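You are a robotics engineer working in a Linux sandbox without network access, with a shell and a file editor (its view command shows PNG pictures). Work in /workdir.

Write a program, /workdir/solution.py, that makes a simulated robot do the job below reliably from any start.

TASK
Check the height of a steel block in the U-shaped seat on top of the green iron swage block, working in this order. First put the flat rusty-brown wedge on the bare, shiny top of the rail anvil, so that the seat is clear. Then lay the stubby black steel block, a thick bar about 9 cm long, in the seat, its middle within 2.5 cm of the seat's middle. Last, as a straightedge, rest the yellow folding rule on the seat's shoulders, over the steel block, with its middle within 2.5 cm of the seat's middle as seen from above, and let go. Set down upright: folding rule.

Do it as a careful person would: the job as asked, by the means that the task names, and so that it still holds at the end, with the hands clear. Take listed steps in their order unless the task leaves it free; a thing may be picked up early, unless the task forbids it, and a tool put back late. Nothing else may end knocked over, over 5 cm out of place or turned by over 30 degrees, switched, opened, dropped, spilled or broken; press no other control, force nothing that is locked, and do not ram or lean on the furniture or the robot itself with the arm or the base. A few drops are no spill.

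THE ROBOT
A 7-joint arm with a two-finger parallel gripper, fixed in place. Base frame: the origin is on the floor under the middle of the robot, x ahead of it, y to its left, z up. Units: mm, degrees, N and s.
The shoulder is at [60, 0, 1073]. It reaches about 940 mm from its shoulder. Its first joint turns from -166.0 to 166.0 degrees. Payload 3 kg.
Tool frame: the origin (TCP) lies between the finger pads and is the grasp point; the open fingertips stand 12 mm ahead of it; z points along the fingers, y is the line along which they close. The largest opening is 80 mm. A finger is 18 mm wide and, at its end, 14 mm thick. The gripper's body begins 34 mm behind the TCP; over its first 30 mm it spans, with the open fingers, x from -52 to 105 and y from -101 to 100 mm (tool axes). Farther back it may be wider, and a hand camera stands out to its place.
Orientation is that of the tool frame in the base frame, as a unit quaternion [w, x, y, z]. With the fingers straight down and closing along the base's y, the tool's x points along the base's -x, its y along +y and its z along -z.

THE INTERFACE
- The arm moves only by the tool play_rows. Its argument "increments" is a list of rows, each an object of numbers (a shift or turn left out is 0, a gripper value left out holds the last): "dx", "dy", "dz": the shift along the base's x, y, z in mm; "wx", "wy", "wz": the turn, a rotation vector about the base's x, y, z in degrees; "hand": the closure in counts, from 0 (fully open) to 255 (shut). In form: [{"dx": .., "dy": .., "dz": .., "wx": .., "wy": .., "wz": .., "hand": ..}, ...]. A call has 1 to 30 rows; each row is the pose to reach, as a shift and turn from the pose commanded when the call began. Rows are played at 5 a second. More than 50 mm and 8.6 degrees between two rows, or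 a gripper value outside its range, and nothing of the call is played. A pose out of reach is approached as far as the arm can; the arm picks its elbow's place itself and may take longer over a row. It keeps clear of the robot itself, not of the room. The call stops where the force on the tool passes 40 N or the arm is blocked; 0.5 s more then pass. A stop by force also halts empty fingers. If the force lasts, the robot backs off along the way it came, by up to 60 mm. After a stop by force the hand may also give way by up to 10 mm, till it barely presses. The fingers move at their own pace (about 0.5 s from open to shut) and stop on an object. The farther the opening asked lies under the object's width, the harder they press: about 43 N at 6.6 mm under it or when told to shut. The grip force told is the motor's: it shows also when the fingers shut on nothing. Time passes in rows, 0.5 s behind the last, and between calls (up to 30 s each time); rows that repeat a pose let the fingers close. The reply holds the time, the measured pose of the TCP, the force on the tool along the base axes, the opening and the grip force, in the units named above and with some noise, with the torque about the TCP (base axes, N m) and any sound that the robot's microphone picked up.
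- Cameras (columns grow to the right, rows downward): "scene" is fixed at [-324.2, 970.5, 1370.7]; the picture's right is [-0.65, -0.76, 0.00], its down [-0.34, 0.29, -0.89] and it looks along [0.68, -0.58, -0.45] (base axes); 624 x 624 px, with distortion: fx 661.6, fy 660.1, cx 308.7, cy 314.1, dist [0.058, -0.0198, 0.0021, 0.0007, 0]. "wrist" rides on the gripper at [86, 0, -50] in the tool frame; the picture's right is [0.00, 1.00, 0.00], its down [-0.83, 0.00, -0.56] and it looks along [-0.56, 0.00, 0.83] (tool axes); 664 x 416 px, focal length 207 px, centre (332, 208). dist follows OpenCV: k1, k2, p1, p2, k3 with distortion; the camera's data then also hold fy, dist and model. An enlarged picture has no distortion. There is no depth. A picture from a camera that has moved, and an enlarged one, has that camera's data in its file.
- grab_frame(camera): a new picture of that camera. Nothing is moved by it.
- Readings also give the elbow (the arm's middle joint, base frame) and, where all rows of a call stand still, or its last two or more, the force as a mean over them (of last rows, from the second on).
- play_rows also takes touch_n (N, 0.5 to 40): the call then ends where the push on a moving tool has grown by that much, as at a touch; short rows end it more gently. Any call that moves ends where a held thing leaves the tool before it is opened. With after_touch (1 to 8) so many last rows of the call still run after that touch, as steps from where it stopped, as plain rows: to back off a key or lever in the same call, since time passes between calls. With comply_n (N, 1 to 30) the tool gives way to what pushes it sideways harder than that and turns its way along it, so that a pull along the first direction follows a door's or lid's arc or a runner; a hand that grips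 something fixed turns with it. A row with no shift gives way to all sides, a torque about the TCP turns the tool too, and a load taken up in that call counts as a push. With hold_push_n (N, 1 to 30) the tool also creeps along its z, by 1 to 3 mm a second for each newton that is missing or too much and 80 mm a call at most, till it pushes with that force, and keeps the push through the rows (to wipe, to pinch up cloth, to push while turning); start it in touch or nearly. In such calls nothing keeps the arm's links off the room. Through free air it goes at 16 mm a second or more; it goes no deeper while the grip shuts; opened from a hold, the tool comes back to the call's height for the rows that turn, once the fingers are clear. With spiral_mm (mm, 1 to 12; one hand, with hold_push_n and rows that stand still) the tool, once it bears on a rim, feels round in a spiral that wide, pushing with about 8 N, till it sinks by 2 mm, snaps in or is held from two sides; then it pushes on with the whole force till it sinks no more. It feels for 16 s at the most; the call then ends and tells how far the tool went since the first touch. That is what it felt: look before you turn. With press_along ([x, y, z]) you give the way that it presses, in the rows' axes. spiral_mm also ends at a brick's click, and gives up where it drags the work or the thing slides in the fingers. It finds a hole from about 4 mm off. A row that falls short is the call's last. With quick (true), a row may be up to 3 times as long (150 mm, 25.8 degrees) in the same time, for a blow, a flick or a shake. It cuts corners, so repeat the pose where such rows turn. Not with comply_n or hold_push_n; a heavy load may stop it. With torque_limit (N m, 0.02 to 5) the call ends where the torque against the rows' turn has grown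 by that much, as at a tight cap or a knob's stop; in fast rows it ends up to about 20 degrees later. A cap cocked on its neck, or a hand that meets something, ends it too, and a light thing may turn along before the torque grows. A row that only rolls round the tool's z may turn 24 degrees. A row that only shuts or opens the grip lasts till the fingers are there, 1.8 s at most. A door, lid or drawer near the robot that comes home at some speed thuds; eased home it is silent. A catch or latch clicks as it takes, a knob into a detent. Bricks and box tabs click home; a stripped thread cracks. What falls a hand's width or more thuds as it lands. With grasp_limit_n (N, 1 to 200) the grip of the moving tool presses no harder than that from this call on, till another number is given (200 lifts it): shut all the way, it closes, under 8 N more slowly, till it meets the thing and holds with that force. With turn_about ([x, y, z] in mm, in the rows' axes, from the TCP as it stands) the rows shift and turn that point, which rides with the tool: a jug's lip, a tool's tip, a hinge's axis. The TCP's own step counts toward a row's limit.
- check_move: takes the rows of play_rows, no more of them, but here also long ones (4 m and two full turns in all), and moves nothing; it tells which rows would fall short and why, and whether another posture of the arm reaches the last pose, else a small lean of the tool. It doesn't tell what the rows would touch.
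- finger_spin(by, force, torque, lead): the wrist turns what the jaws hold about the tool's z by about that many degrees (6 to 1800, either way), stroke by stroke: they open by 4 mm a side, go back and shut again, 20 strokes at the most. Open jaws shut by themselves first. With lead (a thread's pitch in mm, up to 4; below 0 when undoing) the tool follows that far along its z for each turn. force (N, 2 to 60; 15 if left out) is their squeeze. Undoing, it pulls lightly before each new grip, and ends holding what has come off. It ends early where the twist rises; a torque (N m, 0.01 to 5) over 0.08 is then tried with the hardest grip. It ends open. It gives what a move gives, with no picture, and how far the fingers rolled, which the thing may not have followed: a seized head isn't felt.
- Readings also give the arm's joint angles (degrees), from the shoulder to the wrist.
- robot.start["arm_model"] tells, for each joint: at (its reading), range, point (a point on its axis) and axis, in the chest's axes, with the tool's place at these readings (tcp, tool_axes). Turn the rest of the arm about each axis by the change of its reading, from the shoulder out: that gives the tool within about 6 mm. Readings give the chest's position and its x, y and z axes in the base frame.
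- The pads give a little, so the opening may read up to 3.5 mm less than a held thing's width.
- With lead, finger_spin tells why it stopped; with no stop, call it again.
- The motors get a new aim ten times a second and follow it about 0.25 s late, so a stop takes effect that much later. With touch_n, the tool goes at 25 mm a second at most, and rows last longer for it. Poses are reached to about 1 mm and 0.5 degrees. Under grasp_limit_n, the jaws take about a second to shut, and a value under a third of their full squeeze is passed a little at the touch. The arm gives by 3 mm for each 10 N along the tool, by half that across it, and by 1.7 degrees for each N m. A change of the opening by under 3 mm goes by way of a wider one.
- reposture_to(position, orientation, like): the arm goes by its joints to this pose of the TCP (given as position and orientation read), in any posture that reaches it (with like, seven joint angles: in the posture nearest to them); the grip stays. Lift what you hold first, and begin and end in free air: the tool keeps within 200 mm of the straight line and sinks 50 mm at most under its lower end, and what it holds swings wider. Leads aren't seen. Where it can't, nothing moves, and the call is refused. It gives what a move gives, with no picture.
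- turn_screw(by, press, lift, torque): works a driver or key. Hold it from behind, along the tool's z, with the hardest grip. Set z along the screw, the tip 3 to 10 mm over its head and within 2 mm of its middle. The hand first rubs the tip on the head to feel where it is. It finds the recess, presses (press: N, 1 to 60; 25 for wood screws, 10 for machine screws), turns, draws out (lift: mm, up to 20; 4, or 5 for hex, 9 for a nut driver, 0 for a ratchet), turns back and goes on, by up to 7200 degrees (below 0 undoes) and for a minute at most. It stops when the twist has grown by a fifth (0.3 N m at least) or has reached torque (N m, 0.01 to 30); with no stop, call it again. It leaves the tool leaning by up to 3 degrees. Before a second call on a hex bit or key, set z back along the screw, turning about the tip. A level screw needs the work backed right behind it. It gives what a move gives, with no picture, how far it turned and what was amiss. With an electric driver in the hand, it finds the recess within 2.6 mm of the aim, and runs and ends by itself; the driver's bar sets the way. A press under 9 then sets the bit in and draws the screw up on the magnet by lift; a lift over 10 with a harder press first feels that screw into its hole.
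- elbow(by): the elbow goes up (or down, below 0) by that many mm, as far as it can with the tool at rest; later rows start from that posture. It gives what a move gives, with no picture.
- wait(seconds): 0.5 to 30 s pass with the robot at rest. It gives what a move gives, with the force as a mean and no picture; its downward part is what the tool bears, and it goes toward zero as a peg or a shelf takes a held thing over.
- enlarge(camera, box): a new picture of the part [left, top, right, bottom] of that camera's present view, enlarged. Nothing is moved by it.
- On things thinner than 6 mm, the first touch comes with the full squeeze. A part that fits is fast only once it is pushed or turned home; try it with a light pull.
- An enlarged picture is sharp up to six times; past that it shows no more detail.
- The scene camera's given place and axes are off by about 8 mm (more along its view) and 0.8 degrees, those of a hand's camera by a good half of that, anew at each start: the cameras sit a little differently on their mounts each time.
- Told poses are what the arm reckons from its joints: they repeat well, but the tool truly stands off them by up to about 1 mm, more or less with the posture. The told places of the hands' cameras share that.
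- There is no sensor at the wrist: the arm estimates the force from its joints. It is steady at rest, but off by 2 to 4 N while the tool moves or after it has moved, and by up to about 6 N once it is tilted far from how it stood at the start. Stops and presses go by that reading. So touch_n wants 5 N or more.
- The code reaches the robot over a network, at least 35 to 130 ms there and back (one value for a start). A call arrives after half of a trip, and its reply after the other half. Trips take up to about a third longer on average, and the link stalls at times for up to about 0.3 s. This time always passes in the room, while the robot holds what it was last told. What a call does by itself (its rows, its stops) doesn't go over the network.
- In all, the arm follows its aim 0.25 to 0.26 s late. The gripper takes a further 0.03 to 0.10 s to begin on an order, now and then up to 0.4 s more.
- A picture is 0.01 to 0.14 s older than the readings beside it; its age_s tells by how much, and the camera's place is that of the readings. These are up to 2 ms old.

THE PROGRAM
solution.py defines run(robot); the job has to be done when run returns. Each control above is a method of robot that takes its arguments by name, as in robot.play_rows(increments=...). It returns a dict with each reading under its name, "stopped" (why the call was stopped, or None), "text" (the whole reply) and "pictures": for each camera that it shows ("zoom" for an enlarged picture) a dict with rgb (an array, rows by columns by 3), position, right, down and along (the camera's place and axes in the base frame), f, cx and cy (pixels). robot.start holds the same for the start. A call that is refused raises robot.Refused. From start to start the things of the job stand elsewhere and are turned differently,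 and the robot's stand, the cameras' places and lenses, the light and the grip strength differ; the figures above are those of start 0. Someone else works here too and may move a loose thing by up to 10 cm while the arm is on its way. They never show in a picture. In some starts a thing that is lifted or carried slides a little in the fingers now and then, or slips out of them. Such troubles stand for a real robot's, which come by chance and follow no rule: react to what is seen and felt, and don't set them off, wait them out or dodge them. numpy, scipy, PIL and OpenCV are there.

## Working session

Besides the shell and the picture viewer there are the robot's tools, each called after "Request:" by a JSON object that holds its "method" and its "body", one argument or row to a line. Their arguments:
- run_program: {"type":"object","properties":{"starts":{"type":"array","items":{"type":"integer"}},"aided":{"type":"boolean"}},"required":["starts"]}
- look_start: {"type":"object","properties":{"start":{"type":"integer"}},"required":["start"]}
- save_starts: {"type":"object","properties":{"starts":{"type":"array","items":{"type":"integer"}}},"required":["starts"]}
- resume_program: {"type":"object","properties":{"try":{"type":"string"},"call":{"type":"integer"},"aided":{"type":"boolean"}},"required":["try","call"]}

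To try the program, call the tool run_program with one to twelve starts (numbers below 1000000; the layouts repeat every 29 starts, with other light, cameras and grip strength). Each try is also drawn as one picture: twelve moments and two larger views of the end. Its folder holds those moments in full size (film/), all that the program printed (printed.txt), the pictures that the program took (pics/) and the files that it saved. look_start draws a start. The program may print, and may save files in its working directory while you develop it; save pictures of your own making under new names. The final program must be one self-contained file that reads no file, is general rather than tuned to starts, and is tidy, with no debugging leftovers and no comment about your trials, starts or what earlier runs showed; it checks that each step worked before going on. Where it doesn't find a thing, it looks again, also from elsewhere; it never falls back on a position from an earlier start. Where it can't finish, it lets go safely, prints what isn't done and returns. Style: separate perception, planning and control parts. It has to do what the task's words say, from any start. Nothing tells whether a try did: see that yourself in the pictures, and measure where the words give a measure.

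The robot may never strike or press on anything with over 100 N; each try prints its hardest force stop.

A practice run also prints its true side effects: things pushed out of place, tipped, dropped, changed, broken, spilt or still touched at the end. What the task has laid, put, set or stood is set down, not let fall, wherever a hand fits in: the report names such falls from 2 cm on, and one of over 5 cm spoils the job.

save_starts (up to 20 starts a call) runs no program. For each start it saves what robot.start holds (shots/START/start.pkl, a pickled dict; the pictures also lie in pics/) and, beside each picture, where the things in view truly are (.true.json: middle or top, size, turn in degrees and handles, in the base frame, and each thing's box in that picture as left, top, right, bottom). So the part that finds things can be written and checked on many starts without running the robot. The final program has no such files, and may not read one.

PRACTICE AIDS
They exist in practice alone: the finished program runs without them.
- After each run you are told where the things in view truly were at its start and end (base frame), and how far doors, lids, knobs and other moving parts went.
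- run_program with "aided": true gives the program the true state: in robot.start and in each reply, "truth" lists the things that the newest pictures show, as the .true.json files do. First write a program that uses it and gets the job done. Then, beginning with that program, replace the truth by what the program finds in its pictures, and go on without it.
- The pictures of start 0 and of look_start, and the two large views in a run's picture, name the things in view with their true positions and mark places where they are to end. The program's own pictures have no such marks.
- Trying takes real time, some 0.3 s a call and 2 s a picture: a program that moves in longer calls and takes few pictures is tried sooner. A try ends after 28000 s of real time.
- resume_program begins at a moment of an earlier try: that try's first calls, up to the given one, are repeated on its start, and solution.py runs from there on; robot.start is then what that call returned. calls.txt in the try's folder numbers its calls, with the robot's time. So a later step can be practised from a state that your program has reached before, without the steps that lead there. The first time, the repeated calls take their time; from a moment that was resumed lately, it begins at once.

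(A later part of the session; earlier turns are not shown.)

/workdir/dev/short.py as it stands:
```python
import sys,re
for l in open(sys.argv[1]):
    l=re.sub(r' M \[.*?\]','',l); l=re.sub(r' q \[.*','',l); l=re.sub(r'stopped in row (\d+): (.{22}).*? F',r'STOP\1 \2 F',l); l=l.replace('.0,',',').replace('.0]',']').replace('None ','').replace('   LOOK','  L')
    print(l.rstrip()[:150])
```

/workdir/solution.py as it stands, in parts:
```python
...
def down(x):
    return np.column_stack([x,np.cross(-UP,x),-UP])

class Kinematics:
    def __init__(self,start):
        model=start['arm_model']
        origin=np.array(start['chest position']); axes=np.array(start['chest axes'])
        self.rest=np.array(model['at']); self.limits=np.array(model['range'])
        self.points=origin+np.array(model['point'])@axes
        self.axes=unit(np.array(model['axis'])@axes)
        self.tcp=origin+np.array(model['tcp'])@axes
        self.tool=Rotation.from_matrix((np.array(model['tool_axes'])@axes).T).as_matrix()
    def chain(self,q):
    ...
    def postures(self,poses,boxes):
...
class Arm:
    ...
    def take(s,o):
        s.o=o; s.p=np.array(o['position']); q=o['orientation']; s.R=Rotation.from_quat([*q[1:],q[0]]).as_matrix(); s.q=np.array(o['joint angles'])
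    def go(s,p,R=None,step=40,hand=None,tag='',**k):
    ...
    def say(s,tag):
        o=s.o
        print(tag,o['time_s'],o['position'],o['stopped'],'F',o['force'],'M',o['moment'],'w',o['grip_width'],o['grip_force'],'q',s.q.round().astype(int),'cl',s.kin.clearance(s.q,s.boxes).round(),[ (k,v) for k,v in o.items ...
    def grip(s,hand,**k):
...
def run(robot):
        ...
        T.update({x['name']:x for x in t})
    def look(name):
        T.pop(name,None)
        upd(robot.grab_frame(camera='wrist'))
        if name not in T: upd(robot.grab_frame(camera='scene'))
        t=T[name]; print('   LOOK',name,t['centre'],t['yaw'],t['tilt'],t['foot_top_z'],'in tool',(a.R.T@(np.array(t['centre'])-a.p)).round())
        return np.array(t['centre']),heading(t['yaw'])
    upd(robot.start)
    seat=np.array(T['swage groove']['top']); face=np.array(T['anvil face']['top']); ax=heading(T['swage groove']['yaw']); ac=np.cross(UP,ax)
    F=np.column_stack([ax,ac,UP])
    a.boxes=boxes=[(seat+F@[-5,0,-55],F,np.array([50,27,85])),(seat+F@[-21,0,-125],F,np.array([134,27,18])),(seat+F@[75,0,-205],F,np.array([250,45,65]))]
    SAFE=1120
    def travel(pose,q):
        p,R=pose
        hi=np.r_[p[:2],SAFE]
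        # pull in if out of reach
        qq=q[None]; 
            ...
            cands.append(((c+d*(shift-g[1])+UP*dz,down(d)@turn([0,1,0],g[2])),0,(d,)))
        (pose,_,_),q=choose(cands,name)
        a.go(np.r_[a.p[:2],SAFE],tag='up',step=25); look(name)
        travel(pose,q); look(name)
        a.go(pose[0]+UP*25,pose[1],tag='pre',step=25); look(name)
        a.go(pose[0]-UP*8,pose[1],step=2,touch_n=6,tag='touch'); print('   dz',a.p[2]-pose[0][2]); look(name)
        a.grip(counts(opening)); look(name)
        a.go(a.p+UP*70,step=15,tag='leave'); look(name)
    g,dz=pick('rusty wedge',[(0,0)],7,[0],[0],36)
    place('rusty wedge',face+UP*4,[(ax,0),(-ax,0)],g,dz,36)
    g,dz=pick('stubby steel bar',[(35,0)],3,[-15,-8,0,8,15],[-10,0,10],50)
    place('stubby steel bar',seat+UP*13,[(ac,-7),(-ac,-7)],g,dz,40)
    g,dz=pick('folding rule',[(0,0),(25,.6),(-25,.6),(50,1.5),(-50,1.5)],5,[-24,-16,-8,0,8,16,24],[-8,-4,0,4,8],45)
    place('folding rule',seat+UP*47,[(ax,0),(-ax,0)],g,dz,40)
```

```bash
cd /workdir; df -h . | tail -1; cat > dev/p0_head.py <<'E'
"""Check the height of a steel bar in the seat of a swage block.

The wedge goes from the seat onto the rail anvil, the bar into the seat and the folding rule
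upright across the seat's shoulders. Units are mm, degrees and N, in the robot's base frame.
"""
from dataclasses import dataclass
from itertools import combinations, product

import cv2
import numpy as np
from scipy import ndimage
from scipy.optimize import least_squares, minimize
from scipy.spatial.transform import Rotation

# ------------------------------------------------------------------------------------------
# Geometry
# ------------------------------------------------------------------------------------------

X, Y, UP = np.eye(3)


def unit(vector):
    return vector / np.linalg.norm(vector, axis=-1, keepdims=True)


def heading(degrees):
    return np.array([np.cos(np.radians(degrees)), np.sin(np.radians(degrees)), 0.0])


def bearing(vector):
    return np.degrees(np.arctan2(vector[..., 1], vector[..., 0]))


def turn(rotation_vector):
    return Rotation.from_rotvec(rotation_vector, degrees=True).as_matrix()


def level_axes(along):
    """Axes with x along the level part of a direction and z up."""
    x = unit(along * [1, 1, 0])
    return np.column_stack([x, np.cross(UP, x), UP])


def downward_axes(along):
    """Tool axes with x along the level part of a direction and the fingers straight down."""
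    return level_axes(along) * [1, -1, -1]


@dataclass
class Pose:
    position: np.ndarray
    axes: np.ndarray

    def __matmul__(self, other):
        return Pose(self.to_outer(other.position), self.axes @ other.axes)

    def inverse(self):
        return Pose(-self.position @ self.axes, self.axes.T)

    def to_outer(self, points):
        return self.position + np.asarray(points, float) @ self.axes.T

    def to_inner(self, points):
        return (points - self.position) @ self.axes

    def shifted(self, shift):
        return Pose(self.position + shift, self.axes)

    def step_to(self, other):
        """The shift and the rotation vector that lead to another pose."""
        rotation = Rotation.from_matrix(other.axes @ self.axes.T).as_rotvec(degrees=True)
        return np.r_[other.position - self.position, rotation]

    def stepped(self, step):
        return Pose(self.position + step[:3], turn(step[3:]) @ self.axes)


@dataclass
class Box:
    pose: Pose
    size: np.ndarray

    def distance(self, points):
        outside = np.abs(self.pose.to_inner(points)) - np.asarray(self.size) / 2
        return np.linalg.norm(np.maximum(outside, 0), axis=-1) + np.minimum(outside.max(-1), 0)


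E
cat > dev/p2_kin.py <<'E'
# ------------------------------------------------------------------------------------------
# Planning
# ------------------------------------------------------------------------------------------

class Kinematics:
    """The arm as a chain of joints, wrapped in balls. All methods work on many postures."""

    # Along the forearm back from the wrist, to its side, and radius.
    FOREARM = [(330, 0, 60), (270, 0, 60), (220, 0, 58), (180, 45, 48), (140, 75, 36),
               (100, 85, 34), (55, 88, 38), (0, 82, 52), (0, 30, 55), (0, -10, 52)]
    # In the tool's axes, and radius: wrist, gripper body and camera.
    HAND = ([(0, 0, -back, 50) for back in (235, 200, 165, 135)]
            + [(0, side, -68, 34) for side in (-70, -35, 0, 35, 70)] + [(84, 0, -60, 26)])
    LEAST_BEND = 38

    def __init__(self, start):
        model = start["arm_model"]
        chest = Pose(np.array(start["chest position"]), np.array(start["chest axes"]).T)
        self.rest = np.array(model["at"])
        self.limits = np.array(model["range"])
        self.points = chest.to_outer(model["point"])
        self.axes = unit(np.array(model["axis"]) @ chest.axes.T)
        tool_axes = Rotation.from_matrix(np.array(model["tool_axes"]).T).as_matrix()
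        self.tool = chest @ Pose(np.array(model["tcp"]), tool_axes)
        self.shoulder = self.points[1]

    def chain(self, joints):
        """Each joint's point and axis, and the tool's position and axes."""
        rotation = np.tile(np.eye(3), (len(joints), 1, 1))
        shift = np.zeros((len(joints), 3))
        points, axes = [], []
        for point, axis, angle in zip(self.points, self.axes, (joints - self.rest).T):
            points.append(rotation @ point + shift)
            axes.append(rotation @ axis)
            rotation = rotation @ turn(angle[:, None] * axis)
            shift = points[-1] - rotation @ point
        return (np.stack(points, 1), np.stack(axes, 1),
                rotation @ self.tool.position + shift, rotation @ self.tool.axes)

    def solve(self, joints, positions, tool_axes, steps=20, keep_swivel=False):
        """Postures near the given ones that reach the poses, and whether they do."""
        joints = np.array(joints, float)
        for _ in range(steps):
            points, axes, tcp, tool = self.chain(joints)
            twist = Rotation.from_matrix(tool_axes @ tool.transpose(0, 2, 1)).as_rotvec()
            error = np.hstack([(positions - tcp) / 300, twist])
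            jacobian = np.concatenate([np.cross(axes, tcp[:, None] - points) / 300, axes], 2)
            if keep_swivel:
                jacobian[:, 2] = 0
            normal = jacobian.transpose(0, 2, 1) @ jacobian + 1e-3 * np.eye(6)
            change = (jacobian @ np.linalg.solve(normal, error[..., None]))[..., 0]
            change /= np.maximum(1, np.abs(change).max(1, keepdims=True) / 0.4)
            joints += np.degrees(change)
            joints[:, 3] = np.maximum(joints[:, 3], self.LEAST_BEND)
        return joints, np.abs(error).max(1) < 0.004

    def reach(self, poses, swivels):
        """For each pose one posture for each swivel of the upper arm, and whether it is valid."""
        positions = np.repeat([pose.position for pose in poses], len(swivels), 0)
        tool_axes = np.repeat([pose.axes for pose in poses], len(swivels), 0)
        swivel = np.tile(swivels, len(poses))
        azimuth = bearing(positions - self.shoulder)
        guess = np.tile([0.0, 30, 0, 80, 0, 70, 0], (len(swivel), 1))
        guess[:, 0] = azimuth - 0.6 * swivel
        guess[:, 2] = swivel
        guess[:, 6] = azimuth - bearing(-tool_axes[:, :, 0])
        joints, reached = self.solve(guess, positions, tool_axes, keep_swivel=True)
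        middle = self.limits[6].mean()
        joints[:, 6] = (joints[:, 6] - middle + 180) % 360 - 180 + middle
        return joints, reached & (self.spare_angle(joints) > 6)

    def spare_angle(self, joints):
        return np.minimum(joints - self.limits[:, 0], self.limits[:, 1] - joints).min(1)

    def clearance(self, joints, obstacles):
        """The least distance of arm and hand, without the fingers, from the obstacles."""
        points, axes, tcp, tool = self.chain(joints)
        balls = [(points[:, 3] + side * axes[:, 3], 62) for side in (-45, 0, 45)]
        balls += [(points[:, 5] - back * axes[:, 4] + side * axes[:, 5], radius)
                  for back, side, radius in self.FOREARM]
        balls += [(tcp + tool @ np.array(ball[:3], float), ball[3]) for ball in self.HAND]
        centres = np.stack([centre for centre, _ in balls], 1)
        radii = np.array([radius for _, radius in balls])
        gaps = [(obstacle.distance(centres) - radii).min(1) for obstacle in obstacles]
        return np.min(gaps + [np.full(len(joints), 1000.0)], 0)


E
cat > dev/collect.py <<'E'
import pickle, builtins
def print(*a): builtins.print(*a,file=open("log.txt","a"))
SW=np.arange(-60,61,15.)
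def counts(w): return int(round(255*(1-w/80)))
class Arm:
    def __init__(s,r):
        s.r=r; s.kin=Kinematics(r.start); s.take(r.start); s.boxes=[]; s.safe=1150
    def take(s,o):
        s.o=o; q=o['orientation']; s.pose=Pose(np.array(o['position']),Rotation.from_quat([*q[1:],q[0]]).as_matrix()); s.q=np.array(o['joint angles'])
    def go(s,pose,step=40,hand=None,tag='',**k):
        d=s.pose.step_to(pose)
        n=max(1,int(np.ceil(max(np.linalg.norm(d[:3])/step,np.linalg.norm(d[3:])/8))))
        parts=int(np.ceil(n/28))
        for j in range(parts):
            m=int(np.ceil(n/parts))
            rows=[dict(zip(('dx','dy','dz','wx','wy','wz'),map(float,d*(i+1)/m/parts))) for i in range(m)]
            if hand is not None:
                for r in rows: r['hand']=hand
            o=s.r.play_rows(increments=rows+rows[-1:]*2,**k); s.take(o)
            if o['stopped']: break
        s.say(tag)
    def say(s,tag):
        o=s.o
        print(tag,o['time_s'],o['position'],o['stopped'],'F',o['force'],'M',o['moment'],'w',o['grip_width'],o['grip_force'],'q',s.q.round().astype(int),'cl',s.kin.clearance(s.q[None],s.boxes).round(), o['text'].split('chest axes')[1].split('\n')[1:])
    def grip(s,hand,**k):
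        s.take(s.r.play_rows(increments=[{'hand':hand}]*3,**k)); s.say('grip')
    def repost(s,pose,q):
        x=Rotation.from_matrix(pose.axes).as_quat()
        s.take(s.r.reposture_to(position=[float(v) for v in pose.position],orientation=[float(v) for v in (x[3],*x[:3])],like=[float(v) for v in q])); s.say('repost'+str(q.round()))
    def best(s,poses,extra):
        q,ok=s.kin.reach(poses,SW); cl=s.kin.clearance(q,s.boxes)
        cost=np.abs(q[:,2])/60+np.maximum(0,60-cl)/15+np.maximum(0,52-q[:,3])/10+np.abs(q-s.q).max(1)/300+np.where(ok&(cl>3),0,np.inf)+np.repeat(extra,len(SW))
        k=cost.argmin(); return k//len(SW),q[k],cost[k]
    def gate(s,pose,q):
        inward=unit((s.kin.shoulder-pose.position)*[1,1,0])
        if pose.position[2]>=s.safe: return pose,q
        for pull in (0,25,50,75,100,150):
            hi=np.r_[pose.position[:2],s.safe]+inward*pull; qq=q[None]
            for f in np.linspace(0,1,8)[1:]: qq,ok=s.kin.solve(qq,pose.position+(hi-pose.position)*f,pose.axes,steps=6)
            if ok[0] and qq[0,3]>50: break
        return Pose(hi,pose.axes),qq[0]
    def up(s):
        if s.pose.position[2]<s.safe-5: s.go(s.gate(s.pose,s.q)[0],tag='up',step=30)
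    def travel(s,pose,q):
        s.up(); g,qq=s.gate(pose,q); s.repost(g,qq)
def run(robot):
    a=Arm(robot); kin=a.kin; T={}; LOG=[]; rng=np.random.default_rng(int(robot.start['position'][0]*10))
    W=robot.start['pictures']['wrist']
    mount=a.pose.inverse()@Pose(W['position'],np.column_stack([W['right'],W['down'],W['along']]))
    def upd(o):
        t=o['truth']; t=t['things'] if isinstance(t,dict) else t
        T.update({x['name']:x for x in t})
    def rec(tag,o,cam):
        upd(o); P=dict(next(iter(o['pictures'].values()))) if cam is None else dict(o['pictures'][cam])
        P['rgb']=cv2.imencode('.png',P['rgb'])[1]
        LOG.append(dict(tag=tag,pic=P,tool=(a.pose.position,a.pose.axes),truth=dict(T),width=a.o['grip_width']))
    def zoom(tag,cam,P,target,k):
        h,w=P['rgb'].shape[:2]; d=target-P['position']; z=d@P['along']
        u=np.clip(P['cx']+P['f']*(d@P['right'])/z,w/k/2,w-w/k/2); v=np.clip(P['cy']+P['f']*(d@P['down'])/z,h/k/2,h-h/k/2)
        rec(tag+':zoom',robot.enlarge(camera=cam,box=[int(u-w/k/2),int(v-h/k/2),int(u+w/k/2),int(v+h/k/2)]),'zoom')
    def snap(tag,target=None,k=3):
        o=robot.grab_frame(camera='wrist'); rec(tag+':raw',o,'wrist')
        if target is not None: zoom(tag,'wrist',o['pictures']['wrist'],target,k)
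    def look(name,tag):
        snap(name+':'+tag)
        if tag in('lift','pre'): zoom(name+':'+tag+':scene','scene',robot.start['pictures']['scene'],a.pose.position,4)
        t=T[name]; print('   LOOK',name,t['centre'],t['yaw'],t['tilt'],t['foot_top_z'],'in tool',a.pose.to_inner(np.array(t['centre'])).round())
        return np.array(t['centre']),heading(t['yaw'])
    def inspect(tag,target,dist,spread,n,k):
        target=target+rng.normal(0,6,3)
        poses=[];extra=[]
        for yaw,lean in product(range(0,360,20),(0,12,24,34)):
            R=downward_axes(heading(yaw))@turn(Y*lean)
            for back in (0,10,20):
                if lean+back<18 or lean+back>45: continue
                eye=target+dist*(UP*np.cos(np.radians(back))+heading(yaw)*np.sin(np.radians(back)))
                poses.append(Pose(eye-R@mount.position,R)); extra.append(back/8+abs(34-lean-back)/25)
        i,q,c=a.best(poses,extra); P=poses[i]; print('VIEW',tag,extra[i],c)
        a.travel(P,q); F=level_axes(P.axes[:,0])
        for off in [(0,0),(0,1),(.8,0),(0,-1),(-.8,0)][:n] if n!=3 else [(0,0),(0,1),(0,-1)]:
            a.go(P.shifted(F[:,:2]@off*spread),tag='view'); snap(tag,target,k)
    rec('start:scene',robot.start,'scene'); rec('start:raw',robot.start,'wrist')
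    seat=np.array(T['swage groove']['top']); face=np.array(T['anvil face']['top']); ax=heading(T['swage groove']['yaw']); ac=np.cross(UP,ax)
    S=Pose(seat,level_axes(ax))
    a.boxes=[Box(S@Pose(np.array(c,float),np.eye(3)),np.array(s)) for c,s in (([-5,0,-55],[100,54,170]),([-21,0,-125],[268,54,36]),([75,0,-205],[500,90,130]))]
    azs=[-45,5,55] if bearing(a.pose.position)<5 else [55,5,-45]
    for az in azs:
        P=Pose(kin.shoulder*[1,1,0]+heading(az)*430+UP*1250,downward_axes(-heading(az))@turn(Y*8))
        i,q,c=a.best([P],[0]); a.repost(P,q); a.go(P,tag='sweep'); snap('sweep',P.position+heading(az)*200-UP*550,1.7)
    def pick(name,offs,dz,leans,rolls,opening,after=None):
        for attempt in range(4):
            c,d=look(name,'far')
            cands=[]
            for sg,(off,oc),le,ro in product((1,-1),offs,leans,rolls):
                R=turn(sg*d*ro)@downward_axes(sg*d)@turn(Y*le)
                cands.append((Pose(c-sg*d*off+UP*(dz+9*abs(np.sin(np.radians(le)))+20*abs(np.sin(np.radians(ro)))),R),oc+abs(le)/15+abs(ro)/6,(sg,off,le,ro)))
            i,q,cost=a.best([x[0] for x in cands],[x[1] for x in cands]); pose,_,g=cands[i]; print('CHOOSE',name,g,q.round(),cost)
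            a.travel(pose,q)
            a.go(pose.shifted(UP*60),hand=counts(opening),tag='pre')
            c2,d2=look(name,'hover')
            if np.linalg.norm(c2-c)>3: print('MOVED'); continue
            a.go(pose,step=6,tag='at',touch_n=7)
            if after: after(pose)
            a.grip(255); look(name,'grip'); h=a.pose.position[2]-c[2]
            a.go(a.pose.shifted(UP*60),step=8,tag='lift'); look(name,'lift')
            if a.o['grip_width']>5: return g,h
            print('SLIPPED'); a.grip(0); inspect(name+':slipped',c,220,70,3,3)
    def place(name,c,dirs,g,dz,opening):
        cands=[Pose(c+d*(shift-g[1])+UP*dz,downward_axes(d)@turn(Y*g[2])) for d,shift in dirs]
        i,q,cost=a.best(cands,[0]*len(cands)); pose=cands[i]
        a.up(); look(name,'up')
        a.travel(pose,q); look(name,'over')
        a.go(pose.shifted(UP*50),tag='pre',step=25); look(name,'pre')
        a.go(pose.shifted(-UP*8),step=2.5,touch_n=7,tag='touch'); print('   dz',a.pose.position[2]-pose.position[2]); look(name,'touch')
        a.grip(counts(opening))
        a.go(a.pose.shifted(UP*70),step=15,tag='leave'); look(name,'left')
    def deeper(pose):
        a.grip(counts(22)); a.go(pose.shifted(-UP*5),step=1.5,touch_n=6,tag='deeper')
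    inspect('block',seat+UP*30,230,70,5,3)
    g,dz=pick('rusty wedge',[(0,0)],7,[0],[0],30,deeper)
    place('rusty wedge',face+UP*4,[(ax,0),(-ax,0)],g,dz,32)
    inspect('wedge_done',face,330,60,3,4)
    inspect('seat',seat+UP*30,230,70,5,3)
    inspect('bar',np.array(T['stubby steel bar']['centre']),400,90,3,3)
    g,dz=pick('stubby steel bar',[(28,0)],2,[-15,-8,0,8,15],[-10,0,10],50)
    place('stubby steel bar',seat+UP*13,[(ac,-12),(-ac,-12)],g,dz,40)
    inspect('bar_done',seat+UP*20,230,70,3,3)
    inspect('rule',np.array(T['folding rule']['centre']),400,90,3,2.5)
    g,dz=pick('folding rule',[(0,0),(25,.6),(-25,.6),(50,1.5),(-50,1.5)],5,[-8,0,8,16,24],[-8,-4,0,4,8],45)
    place('folding rule',seat+UP*47,[(ax,0),(-ax,0)],g,dz,40)
    inspect('rule_done',seat+UP*50,230,70,3,1.7)
    pickle.dump(LOG,open('log.pkl','wb'))
    P=Pose(kin.shoulder*[1,1,0]+heading(bearing(seat)-60)*480+UP*1300,downward_axes(-heading(bearing(seat)-90))@turn(Y*-25))
    i,q,c=a.best([P],[0]); a.repost(P,q)
E
cat dev/p0_head.py dev/p2_kin.py dev/collect.py > solution.py
```

```text
/dev/vda        252G  1.6G   80G   2% /
```

Request:
{"method": "run_program", "body": {
  "starts": [14,4],
  "aided": true
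}}

```text
start 14: the program ran to its end; ended at 192 s after 170 calls; force stops 0; side effects: none; picture: runs/005_start14/film.png
truly, at the start (base frame, mm): rusty wedge middle [585.0, 195.0, 1019.0], turned 90.0 degrees; anvil face top [736.0, 354.0, 845.0], turned 47.0 degrees; stubby steel bar middle [770.0, 46.0, 718.0], turned 90.0 degrees; swage groove top [584.0, 195.0, 985.0], turned 47.0 degrees; folding rule middle [770.0, -300.0, 722.0], turned 90.0 degrees; swage block middle [570.0, 179.0, 931.0], turned 47.0 degrees
truly, at the end (base frame, mm): rusty wedge middle [735.0, 354.0, 849.0], turned -131.0 degrees; anvil face top [736.0, 354.0, 845.0], turned 47.0 degrees; stubby steel bar middle [593.0, 187.0, 997.0], turned 137.0 degrees; folding rule middle [583.0, 195.0, 1032.0], turned -133.0 degrees; swage block middle [570.0, 179.0, 930.0], turned 47.0 degrees
truly, parts that move: chain link turns from 0 (shut) to 80 (open) degrees: -0.8 at the start, -0.8 to -0.8 on the way, -0.8 at the end; chain link turns from 0 (shut) to 80 (open) degrees: -3.7 at the start, -3.7 to -3.7 on the way, -3.7 at the end; chain link turns from 0 (shut) to 80 (open) degrees: 2 at the start, 2 to 2 on the way, 2 at the end; chain link turns from 0 (shut) to 80 (open) degrees: -5 at the start, -5 to -5 on the way, -5 at the end; chain link turns from 0 (shut) to 80 (open) degrees: 0 at the start, 0 to 0 on the way, 0 at the end; chain link turns from 0 (shut) to 80 (open) degrees: 2.5 at the start, 2.5 to 2.5 on the way, 2.5 at the end; chain link turns from 0 (shut) to 80 (open) degrees: 1.7 at the start, 1.7 to 1.7 on the way, 1.7 at the end; chain link turns from 0 (shut) to 80 (open) degrees: -1 at the start, -1 to -1 on the way, -1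 at the end

start 4: the program ran to its end; ended at 183 s after 171 calls; force stops 0; side effects: rusty wedge on the floor; rusty wedge was dropped, not set down; picture: runs/005_start4/film.png
truly, at the start (base frame, mm): rusty wedge middle [311.0, 445.0, 1019.0], turned 135.0 degrees; anvil face top [306.0, 665.0, 845.0], turned 92.0 degrees; stubby steel bar middle [547.0, 471.0, 718.0], turned 135.0 degrees; swage groove top [311.0, 445.0, 985.0], turned 92.0 degrees; folding rule middle [792.0, 226.0, 722.0], turned 135.0 degrees; swage block middle [312.0, 424.0, 931.0], turned 92.0 degrees
truly, at the end (base frame, mm): anvil face top [306.0, 665.0, 845.0], turned 92.0 degrees; stubby steel bar middle [324.0, 445.0, 997.0], turned -178.0 degrees; swage groove top [311.0, 445.0, 985.0], turned 92.0 degrees; folding rule middle [312.0, 443.0, 1032.0], turned -88.0 degrees; swage block middle [312.0, 424.0, 930.0], turned 92.0 degrees
truly, parts that move: chain link turns from 0 (shut) to 80 (open) degrees: 1.7 at the start, 1.7 to 1.7 on the way, 1.7 at the end; chain link turns from 0 (shut) to 80 (open) degrees: -1 at the start, -1 to -1 on the way, -1 at the end; chain link turns from 0 (shut) to 80 (open) degrees: 2.5 at the start, 2.5 to 2.5 on the way, 2.5 at the end; chain link turns from 0 (shut) to 80 (open) degrees: -5 at the start, -5 to -5 on the way, -5 at the end; chain link turns from 0 (shut) to 80 (open) degrees: 5.3 at the start, 5.3 to 5.3 on the way, 5.3 at the end; chain link turns from 0 (shut) to 80 (open) degrees: 2 at the start, 2 to 2 on the way, 2 at the end; chain link turns from 0 (shut) to 80 (open) degrees: -6.9 at the start, -6.9 to -6.9 on the way, -6.9 at the end; chain link turns from 0 (shut) to 80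 (open) degrees: -0.8 at the start, -0.8 to -0.8 on the way, -0.8 at the end
```

```bash
cd /workdir; python3 dev/short.py runs/005_start4/log.txt | grep -v -E '^(view|sweep|VIEW)' | sed -n '5,29p' | cut -c1-125; for s in 4 14; do grep -o 'LOOK.*' runs/005_start$s/log.txt | sed -E 's/LOOK ([a-z]+).*\] ([-0-9.]+) ([0-9]+) \[.*in tool (.*)/\1 t\3 \4/' | tr -d '.' | tr -s ' ' | tr '\n' ';'; echo; done; grep -h deeper runs/005*/log.txt | cut -c1-100
```

```text
  L rusty wedge [311, 445, 1019] 135.0 2 [1014, 1024] in tool [ 27.  -5. 167.]
CHOOSE rusty wedge (1, 0, 0, 0) [ 61.  -3.   0. 130.   0.  54. 106.] 1.129315723108118
up 23.2 [401.7, 374.1, 1149.8] F [-1.3, 1.9, 0.8] w 80.0 0.1
repost[ 61.  -9.  -0. 117.   0.  72. 106.] 24.9 [310.8, 444.7, 1150.7] F [-2.4, -0.2, -0.9] w 80.0 0.1
pre 26.3 [311, 444.7, 1085.8] F [-0.1, 1.2, 1.7] w 30.4 0.0
  L rusty wedge [311, 445, 1019] 135.0 2 [1014, 1024] in tool [ 0.  0. 67.]
at 29.7 [311.4, 445.2, 1026.4] F [-2.1, 0.7, 2] w 30.2 0.0
grip 30.9 [311.3, 445.3, 1025.7] F [-1.6, 1.6, 0.3] w 22.2 0.1
deeper 32.6 [311.2, 445.3, 1022.4] F [-2.6, -0.5, 3.2] w 22.1 0.0
grip 34.0 [311.4, 445.5, 1022] F [-1.2, -0.7, 3.5] w 16.3 26.3
  L rusty wedge [312, 446, 1019] 135.0 3 [1014, 1025] in tool [-0.  1.  3.]
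lift 36.6 [311.6, 445, 1080.7] F [-2, 1.8, -1.3] w 16.3 26.2
  L rusty wedge [312, 445, 1078] 135.0 3 [1072, 1083] in tool [-0.  0.  3.]
up 38.8 [310.7, 445.2, 1150.2] STOP5 the held thing left th F [-2.7, -0.3, -0.9] w 0.0 20.1
  L rusty wedge [-553, 1317, 118] -10.0 84 [67, 168] in tool [1227.    7. 1033.]
repost[  70.   31.   -0.   64.    0.   86. -202.] 46.8 [306.3, 665, 1149.9] F [-2.2, 1.6, 1.2] w 0.0 20.8
  L rusty wedge [-629, 1266, 4] -152.0 0 [0, 8] in tool [ 637. -908. 1149.]
pre 49.9 [305.2, 664.7, 901.9] F [-1, 1.3, -0.9] w 0.0 20.3
  L rusty wedge [-629, 1266, 4] -152.0 0 [0, 8] in tool [ 630. -916.  897.]
touch 54.8 [305.9, 665, 857.2] STOP21 the force on the tool  F [-1, 0.7, 2.1] w 0.0 20.2
   dz 5.2000000000000455
  L rusty wedge [-629, 1266, 4] -152.0 0 [0, 8] in tool [ 631. -918.  850.]
grip 56.2 [305.9, 665, 857.3] F [-1.2, 1, 0.4] w 32.0 0.0
leave 58.2 [306, 665.1, 927.1] F [-1.6, 2.2, -0.3] w 32.0 0.1
  L rusty wedge [-629, 1266, 4] -152.0 0 [0, 8] in tool [ 631. -918.  920.]
rusty t2 [ 27 -5 167];rusty t2 [ 0 0 67];rusty t3 [-0 1 3];rusty t3 [-0 0 3];rusty t84 [1227 7 1033];rusty t0 [ 637 -908 1149];rusty t0 [ 630 -916 897];rusty t0 [ 631 -918 850];rusty t0 [ 631 -918 920];stubby t0 [-137 -97 283];stubby t0 [28 0 62];stubby t0 [28 0 2];stubby t0 [28 0 2];stubby t4 [28 0 4];stubby t8 [28 -1 5];stubby t8 [28 -0 5];stubby t0 [28 -1 3];stubby t0 [27 -0 73];folding t0 [-136 -89 273];folding t0 [-1 0 65];folding t0 [-1 -0 6];folding t0 [-0 -0 5];folding t0 [-0 -1 6];folding t0 [ 2 -1 5];folding t0 [ 1 -1 6];folding t0 [ 1 -1 5];folding t2 [ 2 -1 76];
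rusty t2 [ 2 -2 158];rusty t2 [ 0 0 68];rusty t2 [-1 1 4];rusty t2 [-0 1 4];rusty t2 [-0 0 4];rusty t2 [ 0 -0 4];rusty t2 [-1 -0 4];rusty t2 [-1 -1 3];rusty t0 [-1 -0 80];stubby t0 [-148 -84 279];stubby t0 [28 1 62];stubby t0 [28 -0 2];stubby t0 [30 -0 2];stubby t0 [29 -0 2];stubby t0 [29 -0 2];stubby t0 [29 0 1];stubby t0 [29 -0 2];stubby t1 [28 1 72];folding t0 [-153 -81 277];folding t0 [-1 0 65];folding t0 [ 1 -1 5];folding t0 [ 1 -0 5];folding t0 [1 0 5];folding t1 [-0 -0 5];folding t1 [0 0 5];folding t1 [1 0 5];folding t2 [ 1 0 74];
deeper 33.3 [584.3, 194.4, 1022.4] stopped in row 5: the force on the tool changed by as much as was
deeper 32.6 [311.2, 445.3, 1022.4] None F [-2.6, -0.5, 3.2] M [0.02, 0.01, -0.05] w 22.1 0.0 q [ 59 
```

```bash
cd /workdir; cat > dev/data.py <<'E'
import pickle,cv2,numpy as np
def load(path):
    L=pickle.load(open(path if path.endswith('.pkl') else f'/workdir/runs/{path}/log.pkl','rb'))
    for e in L: e['pic']['rgb']=cv2.imdecode(e['pic']['rgb'],1)
    return L
def sheet(ims,cols,name,scale=1):
    H=max(i.shape[0] for i in ims);W=max(i.shape[1] for i in ims)
    ims=[cv2.copyMakeBorder(i if i.ndim==3 else cv2.cvtColor(i,8),0,H-i.shape[0],0,W-i.shape[1],0) for i in ims]
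    while len(ims)%cols: ims.append(np.zeros_like(ims[0]))
    im=np.vstack([np.hstack(ims[k:k+cols]) for k in range(0,len(ims),cols)])
    if scale!=1: im=cv2.resize(im,None,fx=scale,fy=scale,interpolation=cv2.INTER_AREA)
    cv2.imwrite(f'/workdir/v/{name}.png',im[:,:,::-1])
E
python3 - <<'E'
import sys; sys.path.insert(0,'dev')
from data import *
L=load('005_start4'); M=load('005_start14')
g=lambda L,t:[e['pic']['rgb'] for e in L if e['tag']==t]
sheet([g(L,'rusty wedge:lift:raw')[0],g(L,'rusty wedge:lift:scene:zoom')[0][100:516],g(L,'stubby steel bar:lift:raw')[0],g(L,'stubby steel bar:pre:raw')[0],g(L,'folding rule:pre:raw')[0],g(M,'stubby steel bar:pre:scene:zoom')[0][100:516]],2,'a')
E
sed -n 36,52p runs/005_start4/calls.txt
```

```text
36 32.6 s play_rows
37 34.0 s play_rows
38 34.0 s grab_frame
39 36.6 s play_rows
40 36.7 s grab_frame
41 36.8 s enlarge
42 38.8 s play_rows
43 38.9 s grab_frame
44 46.8 s reposture_to
45 46.9 s grab_frame
46 49.9 s play_rows
47 49.9 s grab_frame
48 50.0 s enlarge
49 54.8 s play_rows
50 54.8 s grab_frame
51 56.2 s play_rows
52 58.2 s play_rows
```

View /workdir/v/a.png

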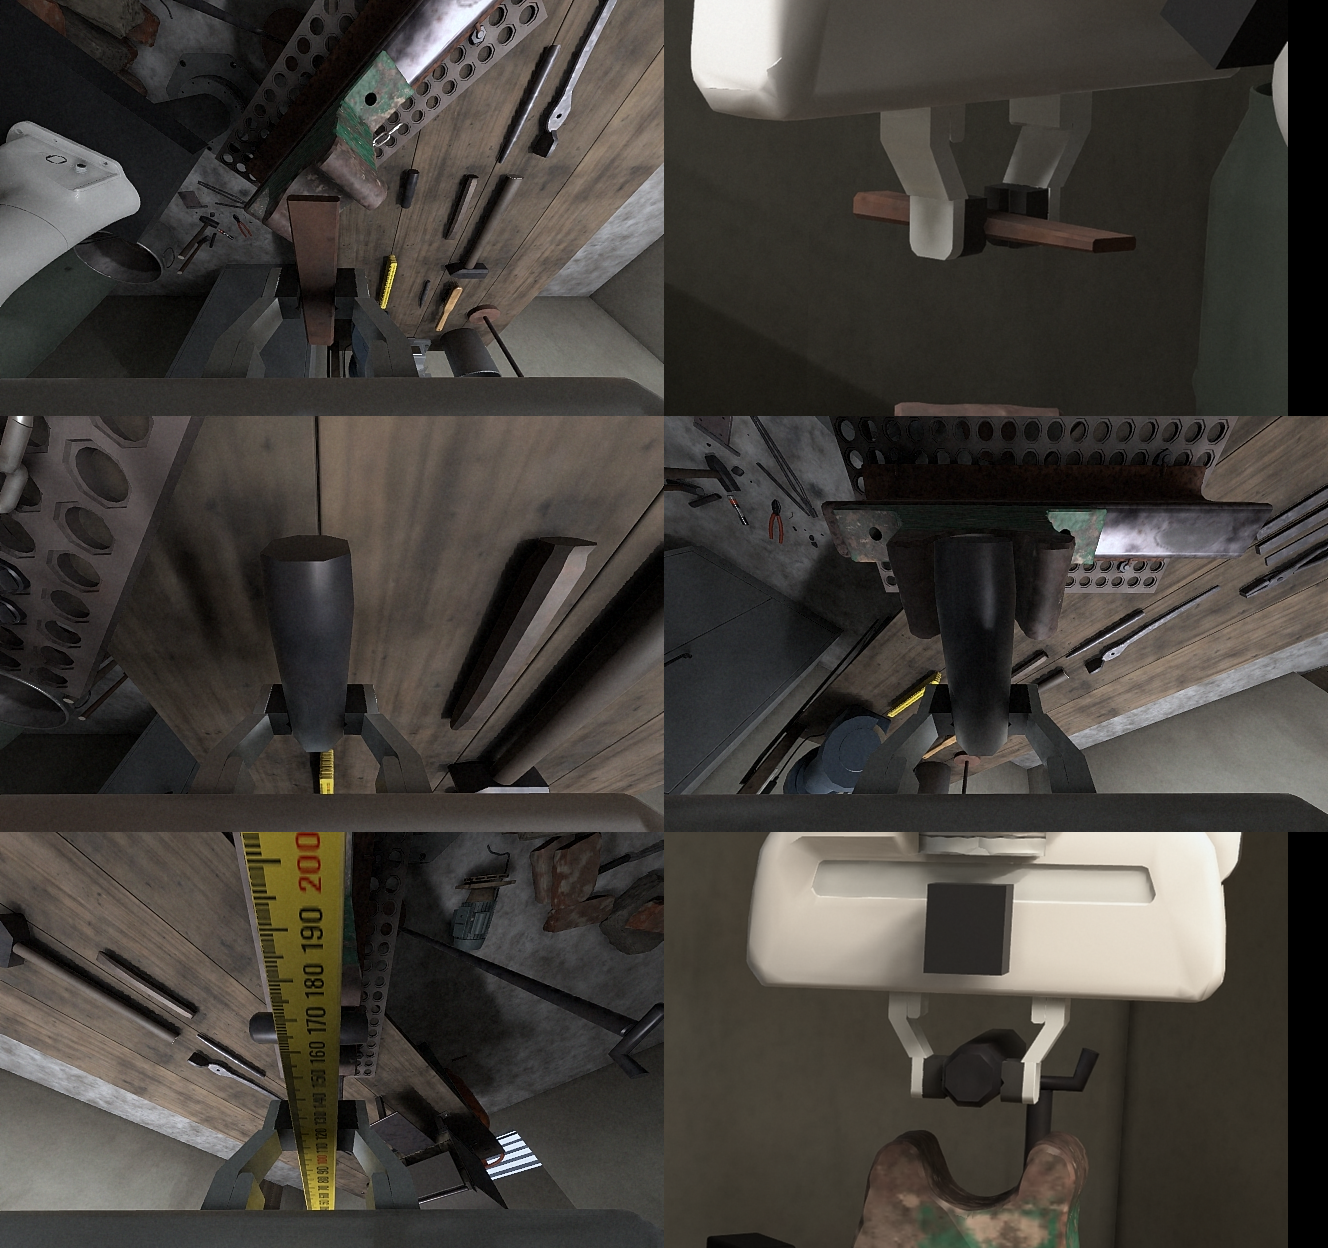

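```bash
cd /workdir; cat > dev/t1.py <<'E'
import numpy as np
from scipy.spatial.transform import Rotation
def run(robot):
    def look(o):
        g=robot.grab_frame(camera='wrist'); t=g['truth']; t=t['things'] if isinstance(t,dict) else t
        q=o['orientation']; R=Rotation.from_quat([*q[1:],q[0]]).as_matrix()
        for x in t:
            if x['name']=='rusty wedge': print(o['time_s'],round(o['position'][2]),o['grip_width'],o['grip_force'],(R.T@(np.array(x['centre'])-o['position'])).round(1),x['tilt'],o['stopped'])
    for k in range(14):
        look(robot.play_rows(increments=[{'dz':10 if k<9 else 0,'dy':0 if k<9 else 40}]))
E
cp dev/t1.py solution.py
```

```text
(no output)
```

Request:
{"method": "resume_program", "body": {
  "try": "005_start4",
  "call": 41,
  "aided": true
}}

```text
start 4: the program ran to its end; ended at 50 s after 28 calls; force stops 0; side effects: rusty wedge was dropped, not set down; rusty wedge was let fall 12 cm into its place; picture: runs/006_start4/film.png
truly, at the start (base frame, mm): rusty wedge middle [311.0, 445.0, 1019.0], turned 135.0 degrees; anvil face top [306.0, 665.0, 845.0], turned 92.0 degrees; stubby steel bar middle [547.0, 471.0, 718.0], turned 135.0 degrees; swage groove top [311.0, 445.0, 985.0], turned 92.0 degrees; folding rule middle [792.0, 226.0, 722.0], turned 135.0 degrees; swage block middle [312.0, 424.0, 931.0], turned 92.0 degrees
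truly, at the end (base frame, mm): rusty wedge middle [327.0, 446.0, 990.0], turned -178.0 degrees; anvil face top [306.0, 665.0, 845.0], turned 92.0 degrees; stubby steel bar middle [547.0, 471.0, 718.0], turned 135.0 degrees; swage groove top [311.0, 445.0, 985.0], turned 92.0 degrees; folding rule middle [792.0, 226.0, 722.0], turned 135.0 degrees; swage block middle [312.0, 424.0, 931.0], turned 92.0 degrees
truly, parts that move: chain link turns from 0 (shut) to 80 (open) degrees: 1.7 at the start, 1.7 to 1.7 on the way, 1.7 at the end; chain link turns from 0 (shut) to 80 (open) degrees: -1 at the start, -1 to -1 on the way, -1 at the end; chain link turns from 0 (shut) to 80 (open) degrees: 2.5 at the start, 2.5 to 2.5 on the way, 2.5 at the end; chain link turns from 0 (shut) to 80 (open) degrees: -5 at the start, -5 to -5 on the way, -5 at the end; chain link turns from 0 (shut) to 80 (open) degrees: 5.3 at the start, 5.3 to 5.3 on the way, 5.3 at the end; chain link turns from 0 (shut) to 80 (open) degrees: 2 at the start, 2 to 2 on the way, 2 at the end; chain link turns from 0 (shut) to 80 (open) degrees: -6.9 at the start, -6.9 to -6.9 on the way, -6.9 at the end; chain link turns from 0 (shut) to 80 (open) degrees: -0.8 at the start, -0.8 to -0.8 on the way, -0.8 at the end
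37.5 1091 16.3 26.3 [-0.   0.3  3.7] 3 None
38.4 1100 16.3 26.2 [-0.1 -0.1  2.5] 3 None
39.2 1111 17.3 0.0 [ -7.4   3.5 115.1] 41 None
40.4 1121 0.0 20.3 [-11.   12.6 131.3] 10 stopped in row 1: the held thing left the tool; the commanded pose is now the measured one
41.2 1132 0.0 20.2 [-11.   13.  141.6] 10 None
42.0 1142 0.0 20.1 [-10.7  12.8 151.7] 10 None
42.8 1151 0.0 20.3 [-10.7  13.  161.1] 10 None
43.7 1162 0.0 20.2 [-11.2  13.  171.6] 10 None
44.5 1171 0.0 20.8 [-11.5  12.9 181.3] 10 None
45.4 1172 0.0 20.4 [-39.7 -15.2 181.9] 10 None
46.3 1172 0.0 20.4 [-67.6 -43.2 181.8] 10 None
47.1 1172 0.0 20.6 [-96.  -71.3 182. ] 10 None
48.1 1171 0.0 20.6 [-124.   -99.7  181.5] 10 None
49.6 1172 0.0 20.4 [-152.9 -128.9  182.4] 10 None
```

```bash
cd /workdir; tail -3 runs/006_start4/calls.txt; python3 - <<'E'
s=open('/workdir/dev/collect.py').read()
head=s[:s.index('def run(robot):')]
open('/workdir/dev/armdev.py','w').write(head)
open('/workdir/dev/t2.py','w').write('''
def run(robot):
    a=Arm(robot)
    d=heading(2); c=np.array([327,446,990.])
    P=Pose(np.array([311+40,446,993.]),downward_axes(-d))
    i,q,_=a.best([P],[0]); a.grip(counts(40)); a.travel(P,q); a.go(P.shifted(UP*40)); a.go(P,step=5,touch_n=7,tag='at'); a.grip(255)
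    a.go(P.shifted(UP*50),step=10)
    Q=Pose(np.array([306,665+24,853.]),downward_axes(-heading(92)))
    i,q,_=a.best([Q],[0]); a.safe=1060; a.travel(Q,q); a.go(Q.shifted(UP*30)); a.go(Q,step=3,touch_n=7); a.grip(counts(35)); a.go(Q.shifted(UP*150))
''')
E
cat dev/p0_head.py dev/p2_kin.py dev/armdev.py dev/t2.py > solution.py
```

```text
67 48.1 s grab_frame
68 49.6 s play_rows
69 49.7 s grab_frame
```

Request:
{"method": "resume_program", "body": {
  "try": "006_start4",
  "call": 55,
  "aided": true
}}

```text
start 4: the program ran to its end; ended at 66 s after 12 calls; force stops 0; side effects: none; picture: runs/007_start4/film.png
truly, at the start (base frame, mm): rusty wedge middle [311.0, 445.0, 1019.0], turned 135.0 degrees; anvil face top [306.0, 665.0, 845.0], turned 92.0 degrees; stubby steel bar middle [547.0, 471.0, 718.0], turned 135.0 degrees; swage groove top [311.0, 445.0, 985.0], turned 92.0 degrees; folding rule middle [792.0, 226.0, 722.0], turned 135.0 degrees; swage block middle [312.0, 424.0, 931.0], turned 92.0 degrees
truly, at the end (base frame, mm): rusty wedge middle [310.0, 665.0, 849.0], turned -86.0 degrees; anvil face top [306.0, 665.0, 845.0], turned 92.0 degrees; stubby steel bar middle [547.0, 471.0, 718.0], turned 135.0 degrees; folding rule middle [792.0, 226.0, 722.0], turned 135.0 degrees; swage block middle [312.0, 424.0, 931.0], turned 92.0 degrees; chain link middle [409.0, 525.0, 724.0], turned to 0.0 degrees (shut 0.0, open 80.0); chain link middle [407.0, 496.0, 724.0], turned to -3.7 degrees (shut 0.0, open 80.0); chain link middle [405.0, 467.0, 724.0], turned to -0.8 degrees (shut 0.0, open 80.0); round hot punch middle [561.0, 716.0, 713.0], turned 136.0 degrees; chain link middle [404.0, 438.0, 724.0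], turned to 2.0 degrees (shut 0.0, open 80.0); wide-jaw tong half middle [547.0, 816.0, 718.0], turned 135.0 degrees; chain link middle [401.0, 409.0, 725.0], turned to -5.0 degrees (shut 0.0, open 80.0); chain link middle [396.0, 378.0, 728.0], turned to 2.5 degrees (shut 0.0, open 80.0); chain link middle [394.0, 345.0, 733.0], turned to 1.7 degrees (shut 0.0, open 80.0)
truly, parts that move: chain link turns from 0 (shut) to 80 (open) degrees: -5 at the start, -5 to -5 on the way, -5 at the end; chain link turns from 0 (shut) to 80 (open) degrees: 2 at the start, 2 to 2 on the way, 2 at the end; chain link turns from 0 (shut) to 80 (open) degrees: 2.5 at the start, 2.5 to 2.5 on the way, 2.5 at the end; chain link turns from 0 (shut) to 80 (open) degrees: -0.8 at the start, -0.8 to -0.8 on the way, -0.8 at the end; chain link turns from 0 (shut) to 80 (open) degrees: 1.7 at the start, 1.7 to 1.7 on the way, 1.7 at the end; chain link turns from 0 (shut) to 80 (open) degrees: -3.7 at the start, -3.7 to -3.7 on the way, -3.7 at the end; chain link turns from 0 (shut) to 80 (open) degrees: -1 at the start, -1 to -1 on the way, -1 at the end; chain link turns from 0 (shut) to 80 (open) degrees: 0 at the start, 0 to 0 on the way, 0 at the end
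```

```bash
cd /workdir; python3 - <<'E'
s=open('/workdir/dev/collect.py').read()
s=s.replace("""            if a.o['grip_width']>5: return g,h
            print('SLIPPED'); a.grip(0); inspect(name+':slipped',c,220,70,3,3)
""","""            held(name,'lift')
            return g,h
""")
s=s.replace("""    def pick(name""","""    class Slip(Exception): pass
    def held(name,stage):
        if a.o['grip_width']>5 and a.o['grip_force']>5: return
        z=a.pose.position.round(); a.grip(0); a.up(); snap('x'); upd(robot.grab_frame(camera='scene')); t=T[name]
        print('SLIPPED',name,stage,z,'in seat frame',S.to_inner(z).round(),'lands',S.to_inner(np.array(t['centre'])).round(),t['centre'],t['yaw']-bearing(ax),t['tilt'],t['foot_top_z'],t['size'])
        if t['centre'][2]>650: inspect(name+':slipped',np.array(t['centre']),230 if t['centre'][2]>900 else 400,70,5,3)
        raise Slip()
    def pick(name""")
s=s.replace("a.up(); look(name,'up')","a.up(); look(name,'up'); held(name,'up')").replace("look(name,'over')","look(name,'over'); held(name,'over')").replace("look(name,'pre')","look(name,'pre'); held(name,'pre')").replace("look(name,'touch')","look(name,'touch'); held(name,'touch')")
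import re
def wrap(first,second):
    global s
    i=s.index(first); j=s.index('\n',s.index(second))
    body=s[i:j].split('\n    ')
    s=s[:i]+"try:\n        "+"\n        ".join(body)+"\n    except Slip: pass"+s[j:]
wrap("g,dz=pick('rusty","place('rusty"); wrap("g,dz=pick('stubby","place('stubby"); wrap("g,dz=pick('folding","place('folding")
open('/workdir/dev/collect.py','w').write(s)
E
cat dev/p0_head.py dev/p2_kin.py dev/collect.py > solution.py; python3 -m py_compile solution.py; tail -22 solution.py | cut -c1-120
```

```text
    inspect('block',seat+UP*30,230,70,5,3)
    try:
        g,dz=pick('rusty wedge',[(0,0)],7,[0],[0],30,deeper)
        place('rusty wedge',face+UP*4,[(ax,0),(-ax,0)],g,dz,32)
    except Slip: pass
    inspect('wedge_done',face,330,60,3,4)
    inspect('seat',seat+UP*30,230,70,5,3)
    inspect('bar',np.array(T['stubby steel bar']['centre']),400,90,3,3)
    try:
        g,dz=pick('stubby steel bar',[(28,0)],2,[-15,-8,0,8,15],[-10,0,10],50)
        place('stubby steel bar',seat+UP*13,[(ac,-12),(-ac,-12)],g,dz,40)
    except Slip: pass
    inspect('bar_done',seat+UP*20,230,70,3,3)
    inspect('rule',np.array(T['folding rule']['centre']),400,90,3,2.5)
    try:
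        g,dz=pick('folding rule',[(0,0),(25,.6),(-25,.6),(50,1.5),(-50,1.5)],5,[-8,0,8,16,24],[-8,-4,0,4,8],45)
        place('folding rule',seat+UP*47,[(ax,0),(-ax,0)],g,dz,40)
    except Slip: pass
    inspect('rule_done',seat+UP*50,230,70,3,1.7)
    pickle.dump(LOG,open('log.pkl','wb'))
    P=Pose(kin.shoulder*[1,1,0]+heading(bearing(seat)-60)*480+UP*1300,downward_axes(-heading(bearing(seat)-90))@turn(Y*-
    i,q,c=a.best([P],[0]); a.repost(P,q)
```

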